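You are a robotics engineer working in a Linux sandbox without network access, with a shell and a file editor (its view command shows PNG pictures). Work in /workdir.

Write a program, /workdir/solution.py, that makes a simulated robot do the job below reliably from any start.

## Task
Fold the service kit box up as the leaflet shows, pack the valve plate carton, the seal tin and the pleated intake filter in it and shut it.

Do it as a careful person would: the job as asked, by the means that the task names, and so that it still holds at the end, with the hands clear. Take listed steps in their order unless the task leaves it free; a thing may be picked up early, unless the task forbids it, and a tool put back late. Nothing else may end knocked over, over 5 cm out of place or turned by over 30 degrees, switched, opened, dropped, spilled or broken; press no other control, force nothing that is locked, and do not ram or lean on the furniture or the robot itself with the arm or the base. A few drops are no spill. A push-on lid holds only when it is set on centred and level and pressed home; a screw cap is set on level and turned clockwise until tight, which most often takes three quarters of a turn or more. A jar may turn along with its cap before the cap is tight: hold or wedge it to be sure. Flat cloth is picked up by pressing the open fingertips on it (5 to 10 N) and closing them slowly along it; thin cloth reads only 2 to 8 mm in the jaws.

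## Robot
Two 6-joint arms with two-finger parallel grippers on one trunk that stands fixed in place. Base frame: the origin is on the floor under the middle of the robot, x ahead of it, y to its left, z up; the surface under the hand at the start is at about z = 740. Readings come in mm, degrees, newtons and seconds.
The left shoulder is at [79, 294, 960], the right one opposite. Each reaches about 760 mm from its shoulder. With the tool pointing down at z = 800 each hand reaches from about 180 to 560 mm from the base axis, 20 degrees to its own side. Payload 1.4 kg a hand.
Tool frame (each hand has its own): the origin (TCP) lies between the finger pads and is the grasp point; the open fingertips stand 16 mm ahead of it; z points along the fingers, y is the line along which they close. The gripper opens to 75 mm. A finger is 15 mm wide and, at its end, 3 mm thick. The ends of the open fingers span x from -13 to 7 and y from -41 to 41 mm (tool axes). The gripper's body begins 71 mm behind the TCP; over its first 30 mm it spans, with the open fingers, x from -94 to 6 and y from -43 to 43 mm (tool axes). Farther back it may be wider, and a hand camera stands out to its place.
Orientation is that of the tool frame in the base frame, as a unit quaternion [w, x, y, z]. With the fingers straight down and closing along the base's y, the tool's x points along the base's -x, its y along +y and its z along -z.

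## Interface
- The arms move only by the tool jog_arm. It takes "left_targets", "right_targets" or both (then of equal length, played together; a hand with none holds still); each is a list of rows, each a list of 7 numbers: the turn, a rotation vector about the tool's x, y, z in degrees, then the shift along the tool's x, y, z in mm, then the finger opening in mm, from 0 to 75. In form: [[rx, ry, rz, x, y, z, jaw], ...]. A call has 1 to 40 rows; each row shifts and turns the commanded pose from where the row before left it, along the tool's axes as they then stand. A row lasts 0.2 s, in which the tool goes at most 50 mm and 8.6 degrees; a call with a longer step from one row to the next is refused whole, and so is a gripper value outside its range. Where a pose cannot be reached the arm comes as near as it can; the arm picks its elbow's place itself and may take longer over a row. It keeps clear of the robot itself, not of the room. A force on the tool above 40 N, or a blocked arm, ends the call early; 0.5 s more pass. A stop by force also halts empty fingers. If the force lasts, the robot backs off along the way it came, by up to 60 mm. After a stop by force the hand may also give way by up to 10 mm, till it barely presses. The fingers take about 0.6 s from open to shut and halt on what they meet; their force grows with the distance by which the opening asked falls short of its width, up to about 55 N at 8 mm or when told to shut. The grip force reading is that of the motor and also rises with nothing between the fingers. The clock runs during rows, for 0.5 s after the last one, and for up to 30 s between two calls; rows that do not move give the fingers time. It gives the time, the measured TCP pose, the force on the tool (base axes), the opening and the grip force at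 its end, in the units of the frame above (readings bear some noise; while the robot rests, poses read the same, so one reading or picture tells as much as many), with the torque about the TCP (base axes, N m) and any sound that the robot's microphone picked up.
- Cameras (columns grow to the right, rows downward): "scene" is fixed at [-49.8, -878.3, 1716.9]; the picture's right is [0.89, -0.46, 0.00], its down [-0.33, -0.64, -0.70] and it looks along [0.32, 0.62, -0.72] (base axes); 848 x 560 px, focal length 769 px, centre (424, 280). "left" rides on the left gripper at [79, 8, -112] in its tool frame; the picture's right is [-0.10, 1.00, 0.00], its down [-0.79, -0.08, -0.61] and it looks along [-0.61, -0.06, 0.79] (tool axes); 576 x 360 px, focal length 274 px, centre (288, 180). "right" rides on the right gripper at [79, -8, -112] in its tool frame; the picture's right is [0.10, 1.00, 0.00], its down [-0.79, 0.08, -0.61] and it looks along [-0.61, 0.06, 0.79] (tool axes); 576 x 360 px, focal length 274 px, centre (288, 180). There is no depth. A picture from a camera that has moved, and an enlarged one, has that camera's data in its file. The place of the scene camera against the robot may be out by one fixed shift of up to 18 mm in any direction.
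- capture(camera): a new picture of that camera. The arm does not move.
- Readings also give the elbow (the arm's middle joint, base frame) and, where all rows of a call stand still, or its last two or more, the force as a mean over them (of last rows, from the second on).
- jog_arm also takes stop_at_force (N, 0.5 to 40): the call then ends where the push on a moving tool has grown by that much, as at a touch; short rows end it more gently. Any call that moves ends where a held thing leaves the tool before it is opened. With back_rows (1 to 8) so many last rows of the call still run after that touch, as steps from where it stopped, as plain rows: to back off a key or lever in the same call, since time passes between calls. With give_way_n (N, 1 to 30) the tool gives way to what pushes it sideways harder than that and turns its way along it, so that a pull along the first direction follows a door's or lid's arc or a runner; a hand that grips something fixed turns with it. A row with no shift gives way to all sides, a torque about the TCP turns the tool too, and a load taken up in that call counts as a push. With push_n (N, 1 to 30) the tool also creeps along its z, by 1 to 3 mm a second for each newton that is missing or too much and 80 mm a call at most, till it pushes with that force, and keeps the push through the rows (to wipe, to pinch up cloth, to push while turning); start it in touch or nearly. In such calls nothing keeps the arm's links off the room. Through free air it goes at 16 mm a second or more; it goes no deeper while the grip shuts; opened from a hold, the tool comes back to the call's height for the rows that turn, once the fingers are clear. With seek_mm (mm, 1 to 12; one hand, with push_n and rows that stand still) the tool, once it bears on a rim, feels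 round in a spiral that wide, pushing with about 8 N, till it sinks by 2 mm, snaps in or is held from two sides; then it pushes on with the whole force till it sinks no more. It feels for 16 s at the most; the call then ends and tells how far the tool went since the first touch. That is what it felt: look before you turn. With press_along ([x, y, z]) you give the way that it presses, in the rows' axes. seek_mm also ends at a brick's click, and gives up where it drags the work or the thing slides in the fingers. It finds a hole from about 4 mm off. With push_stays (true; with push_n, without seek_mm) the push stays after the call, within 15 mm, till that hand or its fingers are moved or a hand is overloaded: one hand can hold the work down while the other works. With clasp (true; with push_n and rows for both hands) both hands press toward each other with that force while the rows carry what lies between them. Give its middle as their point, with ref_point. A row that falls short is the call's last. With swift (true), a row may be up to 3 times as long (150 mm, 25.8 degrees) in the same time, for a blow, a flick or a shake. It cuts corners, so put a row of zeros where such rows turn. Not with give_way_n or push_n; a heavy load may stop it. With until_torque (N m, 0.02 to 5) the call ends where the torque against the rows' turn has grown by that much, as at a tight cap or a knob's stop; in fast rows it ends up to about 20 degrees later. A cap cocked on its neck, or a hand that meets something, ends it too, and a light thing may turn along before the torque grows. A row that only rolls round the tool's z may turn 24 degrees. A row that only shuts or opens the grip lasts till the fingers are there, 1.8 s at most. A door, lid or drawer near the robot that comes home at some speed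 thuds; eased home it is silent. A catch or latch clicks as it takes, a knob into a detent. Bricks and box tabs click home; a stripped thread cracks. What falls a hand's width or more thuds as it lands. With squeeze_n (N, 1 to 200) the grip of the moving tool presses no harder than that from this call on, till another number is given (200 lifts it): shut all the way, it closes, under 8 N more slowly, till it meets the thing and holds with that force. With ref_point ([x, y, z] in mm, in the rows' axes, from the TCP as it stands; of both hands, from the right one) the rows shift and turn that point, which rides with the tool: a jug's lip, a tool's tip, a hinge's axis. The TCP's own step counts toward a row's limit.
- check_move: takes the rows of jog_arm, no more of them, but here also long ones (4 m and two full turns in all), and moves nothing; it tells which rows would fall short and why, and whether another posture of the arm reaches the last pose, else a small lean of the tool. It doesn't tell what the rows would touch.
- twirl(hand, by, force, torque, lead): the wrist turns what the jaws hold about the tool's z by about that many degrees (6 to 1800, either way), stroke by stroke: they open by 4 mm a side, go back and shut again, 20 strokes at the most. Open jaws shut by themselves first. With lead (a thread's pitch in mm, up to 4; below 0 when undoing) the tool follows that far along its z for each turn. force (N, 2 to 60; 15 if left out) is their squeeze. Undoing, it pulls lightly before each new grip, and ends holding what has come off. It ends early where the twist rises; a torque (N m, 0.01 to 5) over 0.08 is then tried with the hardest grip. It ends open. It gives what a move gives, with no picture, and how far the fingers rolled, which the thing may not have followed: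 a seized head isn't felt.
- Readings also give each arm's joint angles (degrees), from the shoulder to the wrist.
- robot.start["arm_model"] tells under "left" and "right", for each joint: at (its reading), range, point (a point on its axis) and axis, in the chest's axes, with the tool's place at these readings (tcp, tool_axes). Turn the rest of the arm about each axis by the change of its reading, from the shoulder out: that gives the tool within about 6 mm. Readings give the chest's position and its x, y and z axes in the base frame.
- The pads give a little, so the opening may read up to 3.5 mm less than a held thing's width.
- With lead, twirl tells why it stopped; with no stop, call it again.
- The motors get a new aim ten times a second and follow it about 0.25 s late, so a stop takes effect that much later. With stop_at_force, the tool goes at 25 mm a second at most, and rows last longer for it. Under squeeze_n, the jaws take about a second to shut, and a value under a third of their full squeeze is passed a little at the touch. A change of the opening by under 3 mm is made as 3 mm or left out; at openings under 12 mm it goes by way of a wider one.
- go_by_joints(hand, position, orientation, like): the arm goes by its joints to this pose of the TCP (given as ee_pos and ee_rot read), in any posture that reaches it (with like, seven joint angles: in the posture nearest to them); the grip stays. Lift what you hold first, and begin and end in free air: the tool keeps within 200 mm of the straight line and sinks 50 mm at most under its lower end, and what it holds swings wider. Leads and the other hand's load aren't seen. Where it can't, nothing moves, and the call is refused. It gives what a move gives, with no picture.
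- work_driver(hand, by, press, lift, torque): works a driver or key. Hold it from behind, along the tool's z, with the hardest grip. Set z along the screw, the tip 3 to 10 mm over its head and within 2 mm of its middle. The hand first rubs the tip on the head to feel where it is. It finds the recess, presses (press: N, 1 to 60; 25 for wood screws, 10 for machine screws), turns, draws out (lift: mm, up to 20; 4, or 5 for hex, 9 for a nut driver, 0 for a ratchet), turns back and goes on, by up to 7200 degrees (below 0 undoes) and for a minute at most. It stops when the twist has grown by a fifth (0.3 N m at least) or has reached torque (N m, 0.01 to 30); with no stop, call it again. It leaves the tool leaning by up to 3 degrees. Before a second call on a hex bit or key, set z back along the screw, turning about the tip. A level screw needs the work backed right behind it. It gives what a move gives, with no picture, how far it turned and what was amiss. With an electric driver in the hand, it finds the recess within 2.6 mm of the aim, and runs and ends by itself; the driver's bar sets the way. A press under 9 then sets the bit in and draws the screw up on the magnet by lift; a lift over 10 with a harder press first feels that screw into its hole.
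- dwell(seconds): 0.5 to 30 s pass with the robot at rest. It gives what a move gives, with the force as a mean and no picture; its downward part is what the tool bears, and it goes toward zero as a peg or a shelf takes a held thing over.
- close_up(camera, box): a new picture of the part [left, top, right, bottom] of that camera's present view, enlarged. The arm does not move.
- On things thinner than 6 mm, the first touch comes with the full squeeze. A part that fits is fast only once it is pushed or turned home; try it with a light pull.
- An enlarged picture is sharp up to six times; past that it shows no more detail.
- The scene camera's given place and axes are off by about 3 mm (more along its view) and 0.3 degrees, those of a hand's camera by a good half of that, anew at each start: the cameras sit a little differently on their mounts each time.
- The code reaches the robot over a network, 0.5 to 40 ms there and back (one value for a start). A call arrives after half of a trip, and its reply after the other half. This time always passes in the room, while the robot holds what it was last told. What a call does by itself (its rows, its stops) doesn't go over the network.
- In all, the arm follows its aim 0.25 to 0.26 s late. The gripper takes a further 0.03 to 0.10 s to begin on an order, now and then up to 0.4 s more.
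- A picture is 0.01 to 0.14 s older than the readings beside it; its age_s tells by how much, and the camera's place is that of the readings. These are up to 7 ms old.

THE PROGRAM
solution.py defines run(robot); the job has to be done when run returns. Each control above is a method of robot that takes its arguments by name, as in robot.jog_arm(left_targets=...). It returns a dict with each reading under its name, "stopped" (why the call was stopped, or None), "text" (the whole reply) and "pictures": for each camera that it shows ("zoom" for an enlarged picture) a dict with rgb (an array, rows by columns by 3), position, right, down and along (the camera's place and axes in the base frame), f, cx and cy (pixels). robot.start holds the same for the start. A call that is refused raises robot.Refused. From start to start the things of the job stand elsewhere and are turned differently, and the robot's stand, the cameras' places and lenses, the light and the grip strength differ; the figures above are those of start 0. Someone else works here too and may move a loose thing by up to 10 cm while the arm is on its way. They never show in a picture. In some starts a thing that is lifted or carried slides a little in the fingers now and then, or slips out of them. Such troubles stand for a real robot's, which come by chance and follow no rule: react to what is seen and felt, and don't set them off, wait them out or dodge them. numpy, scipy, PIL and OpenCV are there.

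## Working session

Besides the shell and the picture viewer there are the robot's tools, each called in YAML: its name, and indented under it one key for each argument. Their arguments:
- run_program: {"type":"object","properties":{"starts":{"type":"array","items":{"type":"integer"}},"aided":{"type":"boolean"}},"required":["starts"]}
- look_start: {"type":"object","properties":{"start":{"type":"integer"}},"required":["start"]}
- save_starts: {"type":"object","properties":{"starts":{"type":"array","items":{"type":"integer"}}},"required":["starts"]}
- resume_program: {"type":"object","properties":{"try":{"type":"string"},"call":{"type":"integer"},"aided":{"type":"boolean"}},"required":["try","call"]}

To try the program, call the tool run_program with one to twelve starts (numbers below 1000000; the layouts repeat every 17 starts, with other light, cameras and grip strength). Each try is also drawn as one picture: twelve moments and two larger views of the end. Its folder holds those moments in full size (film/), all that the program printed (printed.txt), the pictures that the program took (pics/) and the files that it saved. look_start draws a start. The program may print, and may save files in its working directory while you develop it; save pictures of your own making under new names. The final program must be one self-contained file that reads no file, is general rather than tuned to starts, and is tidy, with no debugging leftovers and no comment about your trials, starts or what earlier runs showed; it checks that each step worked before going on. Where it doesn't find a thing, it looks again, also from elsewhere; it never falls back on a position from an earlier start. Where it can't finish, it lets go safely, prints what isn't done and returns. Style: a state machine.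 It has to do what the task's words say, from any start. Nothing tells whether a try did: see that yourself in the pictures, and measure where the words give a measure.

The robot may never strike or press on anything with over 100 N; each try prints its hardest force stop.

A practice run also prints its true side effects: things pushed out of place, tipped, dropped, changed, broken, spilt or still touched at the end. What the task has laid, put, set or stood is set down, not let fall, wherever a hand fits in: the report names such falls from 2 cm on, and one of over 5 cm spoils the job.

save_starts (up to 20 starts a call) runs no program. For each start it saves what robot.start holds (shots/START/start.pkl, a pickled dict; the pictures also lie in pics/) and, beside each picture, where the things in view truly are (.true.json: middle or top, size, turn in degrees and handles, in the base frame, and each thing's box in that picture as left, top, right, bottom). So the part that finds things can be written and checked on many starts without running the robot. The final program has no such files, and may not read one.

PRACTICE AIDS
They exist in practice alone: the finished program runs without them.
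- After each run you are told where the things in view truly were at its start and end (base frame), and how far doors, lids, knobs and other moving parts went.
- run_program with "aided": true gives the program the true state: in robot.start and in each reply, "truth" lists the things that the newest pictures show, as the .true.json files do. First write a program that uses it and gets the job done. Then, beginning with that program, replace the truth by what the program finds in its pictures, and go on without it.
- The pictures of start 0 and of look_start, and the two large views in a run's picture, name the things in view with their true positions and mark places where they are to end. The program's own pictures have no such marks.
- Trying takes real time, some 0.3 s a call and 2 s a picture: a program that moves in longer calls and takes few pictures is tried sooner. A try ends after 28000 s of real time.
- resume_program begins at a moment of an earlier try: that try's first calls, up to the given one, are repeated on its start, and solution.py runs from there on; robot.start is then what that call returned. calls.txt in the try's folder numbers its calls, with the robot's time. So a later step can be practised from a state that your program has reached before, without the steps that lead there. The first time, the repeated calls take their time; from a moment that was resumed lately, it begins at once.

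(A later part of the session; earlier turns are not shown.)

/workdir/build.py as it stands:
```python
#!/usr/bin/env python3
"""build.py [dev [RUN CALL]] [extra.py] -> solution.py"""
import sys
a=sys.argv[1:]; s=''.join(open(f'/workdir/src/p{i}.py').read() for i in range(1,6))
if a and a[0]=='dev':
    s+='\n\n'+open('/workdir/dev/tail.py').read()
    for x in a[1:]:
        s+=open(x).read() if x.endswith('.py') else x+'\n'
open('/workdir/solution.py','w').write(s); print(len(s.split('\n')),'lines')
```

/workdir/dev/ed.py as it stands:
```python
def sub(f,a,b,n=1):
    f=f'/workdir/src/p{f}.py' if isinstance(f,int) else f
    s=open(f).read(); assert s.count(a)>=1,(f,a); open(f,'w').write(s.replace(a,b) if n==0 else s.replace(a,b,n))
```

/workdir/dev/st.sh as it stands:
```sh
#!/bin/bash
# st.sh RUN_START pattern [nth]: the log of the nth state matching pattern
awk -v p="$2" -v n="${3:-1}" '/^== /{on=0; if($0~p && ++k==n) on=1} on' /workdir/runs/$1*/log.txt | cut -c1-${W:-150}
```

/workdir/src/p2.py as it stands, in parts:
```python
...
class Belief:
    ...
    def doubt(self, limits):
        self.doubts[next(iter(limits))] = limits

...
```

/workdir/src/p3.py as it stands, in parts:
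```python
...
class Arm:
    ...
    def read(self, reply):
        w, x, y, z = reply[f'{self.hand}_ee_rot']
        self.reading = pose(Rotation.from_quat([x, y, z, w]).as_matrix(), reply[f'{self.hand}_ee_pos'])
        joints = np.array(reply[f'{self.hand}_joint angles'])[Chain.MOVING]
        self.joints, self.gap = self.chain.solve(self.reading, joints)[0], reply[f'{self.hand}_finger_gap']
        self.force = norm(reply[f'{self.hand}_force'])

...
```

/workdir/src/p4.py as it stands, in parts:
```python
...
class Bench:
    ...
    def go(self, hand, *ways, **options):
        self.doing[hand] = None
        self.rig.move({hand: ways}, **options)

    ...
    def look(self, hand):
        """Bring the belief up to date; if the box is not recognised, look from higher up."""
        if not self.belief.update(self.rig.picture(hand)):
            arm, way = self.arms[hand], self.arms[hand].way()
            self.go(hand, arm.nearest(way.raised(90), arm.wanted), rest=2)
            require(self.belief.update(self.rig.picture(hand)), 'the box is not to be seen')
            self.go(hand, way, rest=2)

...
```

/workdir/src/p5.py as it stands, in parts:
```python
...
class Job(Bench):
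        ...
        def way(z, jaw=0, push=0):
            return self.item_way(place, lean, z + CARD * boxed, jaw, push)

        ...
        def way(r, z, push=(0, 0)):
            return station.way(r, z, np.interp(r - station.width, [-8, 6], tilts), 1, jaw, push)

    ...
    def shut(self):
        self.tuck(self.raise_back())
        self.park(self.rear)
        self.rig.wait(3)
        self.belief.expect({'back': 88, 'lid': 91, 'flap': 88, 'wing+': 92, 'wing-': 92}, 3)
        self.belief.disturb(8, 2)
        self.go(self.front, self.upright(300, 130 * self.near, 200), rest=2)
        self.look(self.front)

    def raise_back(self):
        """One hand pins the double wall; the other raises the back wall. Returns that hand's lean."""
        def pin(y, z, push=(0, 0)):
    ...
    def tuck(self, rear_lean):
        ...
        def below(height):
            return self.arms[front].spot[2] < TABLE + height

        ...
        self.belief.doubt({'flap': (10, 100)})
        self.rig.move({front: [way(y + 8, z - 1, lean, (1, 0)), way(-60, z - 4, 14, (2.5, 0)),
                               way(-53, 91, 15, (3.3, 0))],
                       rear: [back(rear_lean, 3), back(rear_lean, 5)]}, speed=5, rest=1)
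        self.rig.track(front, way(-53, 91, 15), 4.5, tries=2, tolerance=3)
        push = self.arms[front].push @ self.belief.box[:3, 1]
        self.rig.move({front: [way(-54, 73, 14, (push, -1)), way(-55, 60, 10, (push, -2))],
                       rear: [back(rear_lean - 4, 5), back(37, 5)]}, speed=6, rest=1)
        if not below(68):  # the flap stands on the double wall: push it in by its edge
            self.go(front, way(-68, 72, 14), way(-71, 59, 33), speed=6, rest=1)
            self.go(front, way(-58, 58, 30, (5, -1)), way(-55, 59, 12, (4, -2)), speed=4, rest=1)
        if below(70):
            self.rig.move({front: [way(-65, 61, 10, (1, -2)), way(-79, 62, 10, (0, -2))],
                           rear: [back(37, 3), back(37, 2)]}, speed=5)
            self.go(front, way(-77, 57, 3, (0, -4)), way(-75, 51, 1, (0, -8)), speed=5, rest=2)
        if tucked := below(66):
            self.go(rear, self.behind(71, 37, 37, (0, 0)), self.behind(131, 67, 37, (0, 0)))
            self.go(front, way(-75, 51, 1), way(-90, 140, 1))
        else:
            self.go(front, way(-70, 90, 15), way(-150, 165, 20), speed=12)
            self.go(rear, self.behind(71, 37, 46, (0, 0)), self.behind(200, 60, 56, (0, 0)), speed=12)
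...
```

```bash
cd /workdir; sed -n '/^class Belief/,$p' src/p2.py
```

```text
class Belief:
    """A Kalman filter over the box's place, its crease angles and the joints' reading errors.

    The state has 12 numbers for each arm (fixed errors, then those that change with the posture),
    the box's x, y and yaw, and the angles.
    """

    FIXED = np.array([1.5, 2.5, 3, 3.5, 2, 4])
    CHANGING = np.array([0.25, 0.3, 0.4, 0.6, 0.3, 0.6])
    PLACE, ANGLES = slice(24, 27), slice(27, None)
    CHAINS = [{'front': (0, 90), 'top': (0, 90), 'inner': (0, 105)}, {'back': (0, 96), 'lid': (0, 96)},
              *({name: (0, 120)} for name in CREASES[5:])]

    def __init__(self, arms):
        self.arms, self.found, self.calibrated = arms, False, set()
        self.doubts = {}  # by the first crease of a chain: the limits of angles that may be far off
        spread = np.r_[self.FIXED, self.CHANGING, self.FIXED, self.CHANGING, 300, 300, 90,
                       np.full(len(CREASES), 0.3)]
        self.state, self.covariance = np.zeros(len(spread)), np.diag(spread ** 2)
        self.state[self.PLACE] = 400, 0, 0

    @property
    def place(self):
        return self.state[self.PLACE].copy()

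    @property
    def box(self):
        return on_table(*self.place)

    @property
    def angles(self):
        return dict(zip(CREASES, self.state[self.ANGLES]))

    def doubt(self, limits):
        self.doubts[next(iter(limits))] = limits

    def expect(self, angles, spread, sure=False):
        """Replace what is known of these creases' angles."""
        for name, angle in angles.items():
            if sure:
                self.doubts.pop(name, None)
            i = self.ANGLES.start + CREASES.index(name)
            self.covariance[i] = self.covariance[:, i] = 0
            self.state[i], self.covariance[i, i] = angle, spread ** 2

    def disturb(self, shift, swing, place=None):
        """The box may have moved by about this much, from where it was or from a new place."""
        self.covariance[self.PLACE, self.PLACE] += np.diag([shift, shift, swing]) ** 2
        if place is not None:
            self.state[self.PLACE] = *place[:2], self.place[2] + wrap(place[2] - self.place[2])

    def errors(self, hand, state):
        return state[12 * HANDS.index(hand):][:12].reshape(2, 6).sum(0)

    def camera(self, picture, state):
        arm = self.arms[picture.hand]
        return arm.chain.forward(picture.joints + self.errors(picture.hand, state)) @ arm.lens

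    def view(self, picture, state):
        view = inverse(self.camera(picture, state)) @ on_table(*state[self.PLACE])
        return view, dict(zip(CREASES, state[self.ANGLES]))

    def advance(self, picture):
        """Let what may have changed since the last picture grow less certain."""
        arm = self.arms[picture.hand]
        picture.joints = arm.chain.solve(picture.read @ inverse(arm.mount), arm.joints)[0]
        moved, arm.last_seen = picture.joints - arm.last_seen, picture.joints
        kept = np.exp(-abs(moved) / 25 - norm(moved) / 60)
        i = np.arange(6) + 6 + 12 * HANDS.index(picture.hand)
        self.state[i] *= kept
        self.covariance[i] *= kept[:, None]
        self.covariance[:, i] *= kept
        self.covariance[i, i] += (1 - kept ** 2) * self.CHANGING ** 2
        creep = np.where(self.state[self.ANGLES] > 5, 1.5, 0.4)
        self.covariance[self.ANGLES, self.ANGLES] += np.diag(creep ** 2)
        self.disturb(1, 0.3)

    def residuals(self, picture, state, panels, places, targets, normals):
        """How far the outline points are from their edges, and how that goes with the state."""
        view, angles = self.view(picture, state)
        frames = np.array([view @ frame for frame in panel_frames(angles).values()])
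        points = np.einsum('nij,nj->ni', frames[panels, :3], at_height(places, 1))
        pull = np.c_[normals, -(normals * points[:, :2]).sum(1) / points[:, 2]]
        pull *= picture.focal / points[:, 2:]
        jacobian = np.zeros((len(points), len(state)))
        first, back = 12 * HANDS.index(picture.hand), inverse(view)
        for i in [*range(first, first + 6), 24, 25, 26]:
            nudged = self.view(picture, state + 0.01 * np.eye(len(state))[i])[0] @ back
            jacobian[:, i] = ((apply(nudged, points) - points) * pull).sum(1) / 0.01
        jacobian[:, first + 6:first + 12] = jacobian[:, first:first + 6]
        for i, name in enumerate(CREASES):
            _, point, axis, _ = PANELS[name]
            lever = points - apply(frames[i + 1], [*point, CARD / 2])
            motion = np.cross(frames[i + 1, :3, :2] @ np.radians(axis), lever)
            jacobian[:, self.ANGLES.start + i] = (motion * pull).sum(1) * MOVES_WITH[panels, i]
        return ((picture.project(points) - targets) * normals).sum(1), jacobian

    def fit(self, picture, state, reaches):
        """Draw the model's outline onto the picture's edges, from this state on."""
        prior = information = np.linalg.inv(self.covariance)
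        for reach in (*reaches, 6, 4, 3):
            panels, places, pixels, normals = picture.outline(*self.view(picture, state))
            if len(panels) < 10:
                break
            offsets, found = picture.edges_near(pixels, normals, reach)
            edges = [a[found] for a in (panels, places, pixels + offsets[:, None] * normals, normals)]
            scale = max(0.6, reach / 5)
            for _ in range(3):
                misses, jacobian = self.residuals(picture, state, *edges)
                weighted = jacobian.T / (1 + (misses / scale) ** 2) / (3 * scale) ** 2
                information = weighted @ jacobian + prior
                pull = weighted @ misses + prior @ (state - self.state)
                state = state - np.linalg.solve(information, pull)
        right, wrong = picture.agreement(*self.view(picture, state))
        return Fit(state, np.linalg.inv(information), right, wrong)

    def refit(self, picture, fit, doubts):
        """Search the angles in doubt and fit again."""
        for doubt in doubts:
            state = fit.state.copy()
            self.expect(picture.best_angles(*self.view(picture, state), doubt), 6)
            for i in (self.ANGLES.start + CREASES.index(name) for name in doubt):
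                state[i] = self.state[i]
            fit = self.fit(picture, state, (10,))
        return fit

    def update(self, picture, wide=False):
        """Take in a picture; a wide view may also correct any angle. Returns whether the box shows."""
        self.advance(picture)
        picture.camera = self.camera(picture, self.state)
        before, best = (self.state.copy(), self.covariance.copy()), None
        for start in self.starting_points(picture):
            fit = self.refit(picture, self.fit(picture, *start), self.doubts.values())
            self.state = before[0].copy()
            if not best or fit.merit > best.merit + 10:
                best = fit
            if best.sure and self.found:
                break
        if wide and self.found and not best.sure and best.right.sum() > 40:
            wrong = dict(zip(PANELS, best.wrong))
            best = self.refit(picture, best, [c for c in self.CHAINS if sum(map(wrong.get, c)) > 4])
        if not best.sure or not self.found and best.right.sum() < 80:
            self.state, self.covariance = before
            return False
        self.state, self.covariance, self.found = best.state, best.covariance, True
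        right = dict(zip(PANELS, best.right))
        self.doubts = {first: doubt for first, doubt in self.doubts.items()
                       if sum(right[name] for name in carried_by(first)) < 8}
        self.calibrated.add(picture.hand)
        self.arms[picture.hand].errors = self.errors(picture.hand, self.state)
        picture.camera = self.camera(picture, self.state)
        return True

    def starting_points(self, picture):
        """States to fit from: the expected one, then those with the box where a search finds it."""
        if self.found:
            yield self.state.copy(), (10,)
            yield self.state.copy(), (30, 18, 10)
        window = (140, 32) if self.found else (300, 180)
        guesses = picture.box_guesses(self.place, self.angles, *window)
        if picture.hand in self.calibrated:
            self.disturb(60, 20)
        for guess in guesses:
            state = self.state.copy()
            state[self.PLACE] = guess
            yield state, (30, 18, 10)


class Fit:
    """A state fitted to a picture, with the outline points for and against it by panel."""

    def __init__(self, state, covariance, right, wrong):
        self.state, self.covariance, self.right, self.wrong = state, covariance, right, wrong
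        self.merit = right.sum() - 2 * wrong.sum()
        self.sure = right.sum() >= 25 and wrong.sum() < 0.18 * right.sum()
```

```bash
cd /workdir; cat > /tmp/e.py <<'EOF'
exec(open('dev/ed.py').read())
sub(5,"""        if not below(68):  # the flap stands on the double wall: push it in by its edge
            self.go(front, way(-68, 72, 14), way(-71, 59, 33), speed=6, rest=1)
            self.go(front, way(-58, 58, 30, (5, -1)), way(-55, 59, 12, (4, -2)), speed=4, rest=1)
        if below(70):
""","""        if below(68):
""")
sub(5,"""        self.look(self.front)

    def raise_back""","""        self.look(self.front)
        self.belief.doubt({'flap': (10, 100)})  # it shows again if the lid has sprung open

    def raise_back""")
EOF
python /tmp/e.py; grep -h "tuck:1882" runs/112_*/log.txt runs/10[2-9]_*/log.txt | cut -c1-150 | head -30; python build.py dev "RESUME='112_start123'" "STOP=lambda j,name: len(Dev.troubles)>2 or j.seated"
```

```text
 558 tuck:1882 l[8,-53,63] e[0,2,3] f[0,3,-2] g45 r[2,71,34] e[2,0,-3] f[0,-5,-4] g58 | back=86 lid=82
 568 tuck:1882 l[8,-53,64] e[0,2,4] f[0,3,-2] g45 r[1,72,34] e[1,1,-3] f[0,-5,-4] g58 | back=86 lid=81
 535 tuck:1882 l[6,-52,65] e[-2,3,5] f[0,4,-2] g45 r[-1,70,32] e[-1,-1,-5] f[0,-5,-4] g58 | back=86 lid=81 flap=106
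 547 tuck:1882 l[8,-54,63] e[0,1,3] f[0,4,-2] g45 r[0,71,34] e[0,0,-3] f[0,-5,-4] g58 | back=86 lid=81
 532 tuck:1882 l[7,-51,64] e[-1,4,4] f[0,4,-2] g46 r[0,72,32] e[0,1,-5] f[0,-5,-4] g58 | back=86 lid=80 flap=103 be-=89
 603 tuck:1882 l[8,-52,64] e[0,3,4] f[0,4,-2] g45 r[2,71,30] e[2,0,-7] f[0,-5,-4] g58 | back=86 lid=80 flap=102
 562 tuck:1882 l[7,-55,71] e[-1,0,11] f[0,4,-2] g45 r[2,72,32] e[2,1,-5] f[0,-5,-4] g58 | back=86 lid=77 flap=91
 594 tuck:1882 l[7,-56,71] e[-1,-1,11] f[0,4,-2] g46 r[2,72,33] e[2,1,-4] f[0,-5,-4] g58 | back=86 lid=78 flap=91
 623 tuck:1882 l[9,-61,63] e[1,-6,3] f[0,4,-2] g46 r[4,71,29] e[4,0,-8] f[0,-5,-4] g58 | lid=85 flap=54
 655 tuck:1882 l[9,-58,61] e[1,-3,1] f[0,0,-2] g45 r[3,65,29] e[3,-6,-8] f[0,-5,-4] g58 | back=90 lid=86 flap=34 box=411,-11,741,179 carton=377,-17,75
 685 tuck:1882 l[9,-56,61] e[1,-1,1] f[0,0,-2] g45 r[4,65,30] e[4,-6,-7] f[0,-5,-4] g58 | back=90 lid=86 flap=36 box=411,-4,741,179 carton=377,-11,752
 715 tuck:1882 l[10,-58,60] e[2,-3,0] f[0,0,-2] g45 r[3,65,29] e[3,-6,-8] f[0,-5,-4] g58 | lid=86 flap=33 box=411,2,741,180 carton=377,-5,752,0 tin=44
 742 tuck:1882 l[9,-56,60] e[1,-1,0] f[0,0,-2] g45 r[2,64,30] e[2,-7,-7] f[0,-5,-4] g58 | lid=86 box=411,9,741,180 carton=377,1,752,0 tin=447,-24,753,
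 545 tuck:1882 l[9,-52,65] e[1,3,5] f[0,3,-2] g45 r[0,72,34] e[0,1,-3] f[0,-5,-4] g58 | back=86 lid=80 flap=105
 538 tuck:1882 l[9,-51,65] e[1,4,5] f[0,3,-2] g45 r[1,72,35] e[1,1,-2] f[0,-5,-4] g58 | back=86 lid=80 flap=109
2015 lines
```

resume_program:
  try: "112_start123"
  call: 225
  aided: true

```text
start 123: the program ran to its end; ended at 481 s after 33 calls; force stops 0; side effects: none; picture: runs/117_start123/film.png
truly, at the start (base frame, mm): service kit box middle [529.0, 46.0, 741.0], turned -164.0 degrees; valve plate carton middle [410.0, -447.0, 749.0], turned -93.0 degrees; seal tin middle [461.0, 317.0, 750.0], turned -37.0 degrees; pleated intake filter middle [580.0, 330.0, 751.0], turned 173.0 degrees; service kit box right front ear middle [396.0, 109.0, 741.0], turned to -0.0 degrees (shut 90.0, open 0.0); service kit box right back ear middle [450.0, -76.0, 741.0], turned to 0.0 degrees (shut 90.0, open 0.0); service kit box inner wall middle [487.0, 190.0, 741.0], turned to 0.0 degrees (shut 90.0, open 0.0); service kit box wall top middle [495.0, 164.0, 741.0], turned to -0.0 degrees (shut 90.0, open 0.0); service kit box right side middle [423.0, 15.0, 741.0], turned to 0.0 degrees (shut 90.0, open 0.0); service kit box front wall middle [502.0, 138.0, 741.0], turned to -0.0 degrees (shut 90.0, open 0.0); service kit box right lid wing middle [486.0, -164.0, 741.0], turned to 0.0 degrees (shut 90.0, open 0.0); service kit box back wall middle [556.0, -46.0, 741.0], turned to -0.0 degrees (shut 90.0, open 0.0); service kit box left front ear middle [608.0, 171.0, 741.0], turned to -0.0 degrees (shut 90.0, open 0.0); service kit box lid middle [581.0, -133.0, 741.0], turned to 0.0 degrees (shut 90.0, open 0.0); service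 kit box lid flap middle [606.0, -215.0, 741.0], turned to 0.0 degrees (shut 90.0, open 0.0); service kit box left side middle [635.0, 77.0, 741.0], turned to 0.0 degrees (shut 90.0, open 0.0)
truly, at the end (base frame, mm): service kit box middle [350.0, -28.0, 741.0], turned 176.0 degrees; valve plate carton middle [410.0, -447.0, 749.0], turned -93.0 degrees; service kit box inside top [350.0, -29.0, 743.0], turned 176.0 degrees; seal tin middle [461.0, 317.0, 750.0], turned -37.0 degrees; pleated intake filter middle [580.0, 330.0, 751.0], turned 173.0 degrees; service kit box lid flap middle [330.0, -299.0, 742.0], turned to 0.0 degrees (shut 90.0, open 0.0); service kit box right lid wing middle [236.0, -209.0, 742.0], turned to 0.3 degrees (shut 90.0, open 0.0); service kit box lid middle [336.0, -213.0, 742.0], turned to -0.1 degrees (shut 90.0, open 0.0); service kit box left lid wing middle [436.0, -224.0, 742.0], turned to 0.3 degrees (shut 90.0, open 0.0); service kit box back wall middle [343.0, -123.0, 742.0], turned to 0.1 degrees (shut 90.0, open 0.0); service kit box right back ear middle [285.0, -91.0, 766.0], turned to 89.7 degrees (shut 90.0, open 0.0); service kit box left back ear middle [405.0, -100.0, 766.0], turned to 89.3 degrees (shut 90.0, open 0.0); service kit box wall top middle [355.0, 41.0, 790.0], turned to 81.2 degrees (shut 90.0, open 0.0); service kit box right front ear middle [297.0, 45.0, 766.0], turned to 89.6 degrees (shut 90.0, open 0.0); service kit box front wall middle [355.0, 44.0, 766.0], turned to 89.5 degrees (shut 90.0, open 0.0); service kit box inner wall middle [355.0, 37.0, 767.0], turned to 97.8 degrees (shut 90.0, open 0.0)
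truly, parts that move: service kit box right front ear turns from 90 (shut) to 0 (open) degrees: -0 at the start, -4.6 to 137.7 on the way, 89.6 at the end; service kit box right back ear turns from 90 (shut) to 0 (open) degrees: 0 at the start, -4.6 to 155 on the way, 89.7 at the end; service kit box inner wall turns from 90 (shut) to 0 (open) degrees: 0 at the start, 0 to 109.4 on the way, 97.8 at the end; service kit box wall top turns from 90 (shut) to 0 (open) degrees: -0 at the start, -0 to 110 on the way, 81.2 at the end; service kit box right side turns from 90 (shut) to 0 (open) degrees: 0 at the start, 0 to 136.8 on the way, 89 at the end; service kit box front wall turns from 90 (shut) to 0 (open) degrees: -0 at the start, -0 to 90.2 on the way, 89.5 at the end; service kit box right lid wing turns from 90 (shut) to 0 (open) degrees: 0 at the start, 0 to 0.4 on the way, 0.3 at the end; service kit box back wall turns from 90 (shut) to 0 (open) degrees: -0 at the start, -2 to 0.6 on the way, 0.1 at the end
end: calls 258 clock 481.3 states 2
```

```bash
cd /workdir; cut -c1-190 runs/117_start123/log.txt | grep -vE "park|withdraw|survey" | head -70; W=190 dev/st.sh 112_start123 roll | sed -n 8,30p
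```

```text
RESUME /workdir/runs/112_start123/snaps.pkl 225 0.2
== 225 t=430 roll
 227 roll:1731 l[7,-175,72] e[-1,-4,0] g75 |
 228 hold:1090 r[24,15,76] e[-1,1,1] g0 |
  look 229 r 136/0 box4,7,1 front=8(7) top=55(58) inner=27(27)
 230 hold:1091 r[25,14,24] e[0,0,0] g0 |
 231 hold:1093 r[25,14,4] e[0,0,1] f[0,-1,-6] g0 |
 232 hold:1094 r[25,16,2] e[0,2,-1] f[0,-3,-20]F24 g0 |
 233 roll:1731 l[6,-172,72] e[-2,-1,1] g75 |
  look 234 l 235/0 box4,7,2
 235 roll:1733 l[10,-139,5] e[2,0,1] g75 |
 237 roll:1736 l[7,-116,7] e[-1,0,-0] f[0,0,2] g75 |
 238 roll:1737 l[7,-112,19] e[-1,-1,1] f[0,2,4] g75 | front=21
 239 roll:1739 l[7,-109,24] e[-1,-6,-1] f[0,2,4] g75 | front=28
 240 roll:1739 l[8,-96,33] e[0,-1,1] f[0,4,4] g75 | front=47
 241 roll:1739 l[8,-83,38] e[0,2,4] f[0,4,3] g75 | front=66 side+=79 side-=78 fe+=84 fe-=83
 242 roll:1740 l[8,-77,40] e[0,3,5] f[0,5,3] g75 | front=77 fe+=89 fe-=90
 243 roll:1741 l[8,-70,41] e[0,8,6] f[0,7,1] g75 | front=88 top=51 fe+=100 fe-=102
 244 roll:1742 l[9,-28,76] e[1,11,6] f[0,8,-1] g60 | front=90 top=49
 245 roll:1743 l[9,-29,58] e[1,9,2] f[0,5,-4] g48 | top=53 inner=34 side+=83 side-=83 fe+=97 fe-=98
 246 roll:1745 l[8,-33,32] e[0,5,-8] f[0,2,-6] g40 | front=87 top=85 inner=42 side+=88 side-=88 fe+=89 fe-=89
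 247 roll:1748 l[8,-41,14] e[0,3,-13] f[0,0,-8] g34 | top=93 inner=56
 248 roll:1749 l[8,-57,3] e[0,4,-4] f[0,0,-9]F10 g28 | top=97 inner=60
 249 pinch:1760 l[7,-58,6] e[-1,5,-3] g27 |
 250 pinch:1761 grip l[7,-59,5] e[-1,4,-4] g24 | top=93 inner=67
 251 pinch:1762 grip l[7,-65,6] e[-1,-2,-3] g9 | front=90 top=71 inner=109
 252 pinch:1763 l[6,-67,6] e[-2,2,-2] g9 |
  TEXT 253 heard: click, click
 253 pinch:1768 grip l[5,-69,5] e[-3,0,-3] g19 | top=81 inner=98
 254 pinch:1777 grip l[5,-70,6] e[-3,-1,-2] g36 |
 255 pinch:1778 l[3,-69,89] e[-5,0,-1] g36 |
== 255 t=472 drag side- right
END 258 481.3 {'front': 90, 'top': 81, 'inner': 98, 'back': 0, 'lid': 0, 'flap': 0, 'side+': 89, 'side-': 89, 'fe+': 90, 'fe-': 90, 'be+': 90, 'be-': 89, 'wing+': 0, 'wing-': 0}
 232 hold:1094 r[24,16,2] e[-1,2,-1] f[0,-3,-20]F24 g0 |
 233 roll:1728 l[5,-172,72] e[-3,-1,0] g75 |
  look 234 l 234/0 box4,7,2
 235 roll:1730 l[10,-139,5] e[2,0,1] g75 |
 237 roll:1733 l[6,-116,8] e[-2,0,-0] f[0,0,2] g75 |
 238 roll:1734 l[6,-112,18] e[-2,-1,1] f[0,2,4] g75 | front=20
 239 roll:1736 l[6,-108,26] e[-2,-5,-0] f[0,2,4] g75 | front=30
 240 roll:1736 l[7,-97,32] e[-1,-2,1] f[0,3,4] g75 | front=45
 241 roll:1736 l[8,-84,38] e[0,2,4] f[1,4,3] g75 | front=64 side+=79 side-=79 fe+=83 fe-=83
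 242 roll:1737 l[8,-75,41] e[0,5,6] f[1,5,2] g75 | front=79 top=55 fe+=91 fe-=92
 243 roll:1737 l[8,-75,41] e[0,5,6] f[0,5,1] g75 |
 244 roll:1737 l[8,-74,41] e[0,5,6] f[0,6,-0] g75 |
 245 roll:1739 l[9,-34,72] e[1,5,2] f[0,6,-1] g61 | top=52 fe+=86 fe-=87
 246 roll:1740 l[9,-35,58] e[1,3,2] f[0,3,-4] g54 | front=73 inner=44 side-=81 fe+=90 fe-=90
 247 roll:1742 l[12,-49,22] e[4,-11,-18] f[0,0,-6] g50 | front=50 top=67 inner=36 side+=82 fe+=80 fe-=80
  TEXT 248 stopped in row 2 (left hand): the held thing left the tool
 249 roll:1745 l[15,-64,7] e[7,-20,-20] f[0,0,-8] g32 | front=52 top=55 inner=26
  TEXT 250 stopped in row 3 (left hand): the held thing left the tool
 251 roll:1746 l[15,-82,6] e[7,-21,-1] f[0,0,-9] g29 | top=52
 252 pinch:1756 l[14,-83,9] e[6,-20,-0] g29 | front=54
 253 pinch:1757 grip l[12,-70,27] e[4,-7,18] g2 | front=88 top=-4 inner=11 side+=78 side-=78 fe+=89 fe-=89
 254 pinch:1758 grip l[12,-69,27] e[4,-6,18] g2 |
 255 pinch:1759 l[11,-70,27] e[3,-1,19] g2 lag[-1,1,1,-5,-1,-1] |
```

```bash
cd /workdir; cp -r src bak/src_118; python build.py dev; (python dev/dry.py 7,11,2,4 > /tmp/d1.txt 2>&1 &  python dev/dry.py 13,0,6,9 > /tmp/d2.txt 2>&1; wait); cut -c1-200 /tmp/d1.txt /tmp/d2.txt | tail -40; python build.py dev "STOP=lambda j,name: len(Dev.troubles)>6 or Dev.states>48"
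```

```text
2013 lines
== 7 end: calls 472 clock 724.50000000002 states 27
   ['move_aside carton', 'pry side- right', 'drag side- right', 'pry side+ right']
   shut: r J4 1
== 11 end: calls 490 clock 762.5000000000256 states 28
   ['move_aside tin', 'move_aside filter', 'pry side+ right', 'drag side+ right', 'pry side- left']
   shut: l J4 1
== 2 end: calls 503 clock 793.600000000031 states 29
   ['move_aside carton', 'pry side- left', 'move_aside filter', 'drag side- left', 'pry side+ right', 'move_aside tin']
   shut: r J4 1
== 4 end: calls 466 clock 716.3000000000187 states 27
   ['pry side+ left', 'drag side+ right', 'pry side- right', 'drag side- right']
   turn_ear front 1: l J6 1 ; shut: r J4 1
== 13 end: calls 489 clock 745.4000000000227 states 28
   ['move_aside tin', 'move_aside filter', 'pry side+ right', 'drag side+ left', 'pry side- left']
   shut: l J4 1
== 0 end: calls 473 clock 725.20000000002 states 27
   ['move_aside filter', 'pry side- right', 'drag side- right', 'pry side+ right']
   shut: r J4 1
== 6 end: calls 481 clock 735.4000000000212 states 28
   ['move_aside filter', 'pry side+ right', 'drag side+ right', 'pry side- right', 'drag side- right']
   turn_ear front 1: l J6 1 ; shut: r J4 1
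== 9 end: calls 487 clock 754.2000000000254 states 28
   ['move_aside filter', 'pry side- right', 'drag side- right', 'pry side+ right', 'move_aside tin']
   shut: r J4 1
2014 lines
```

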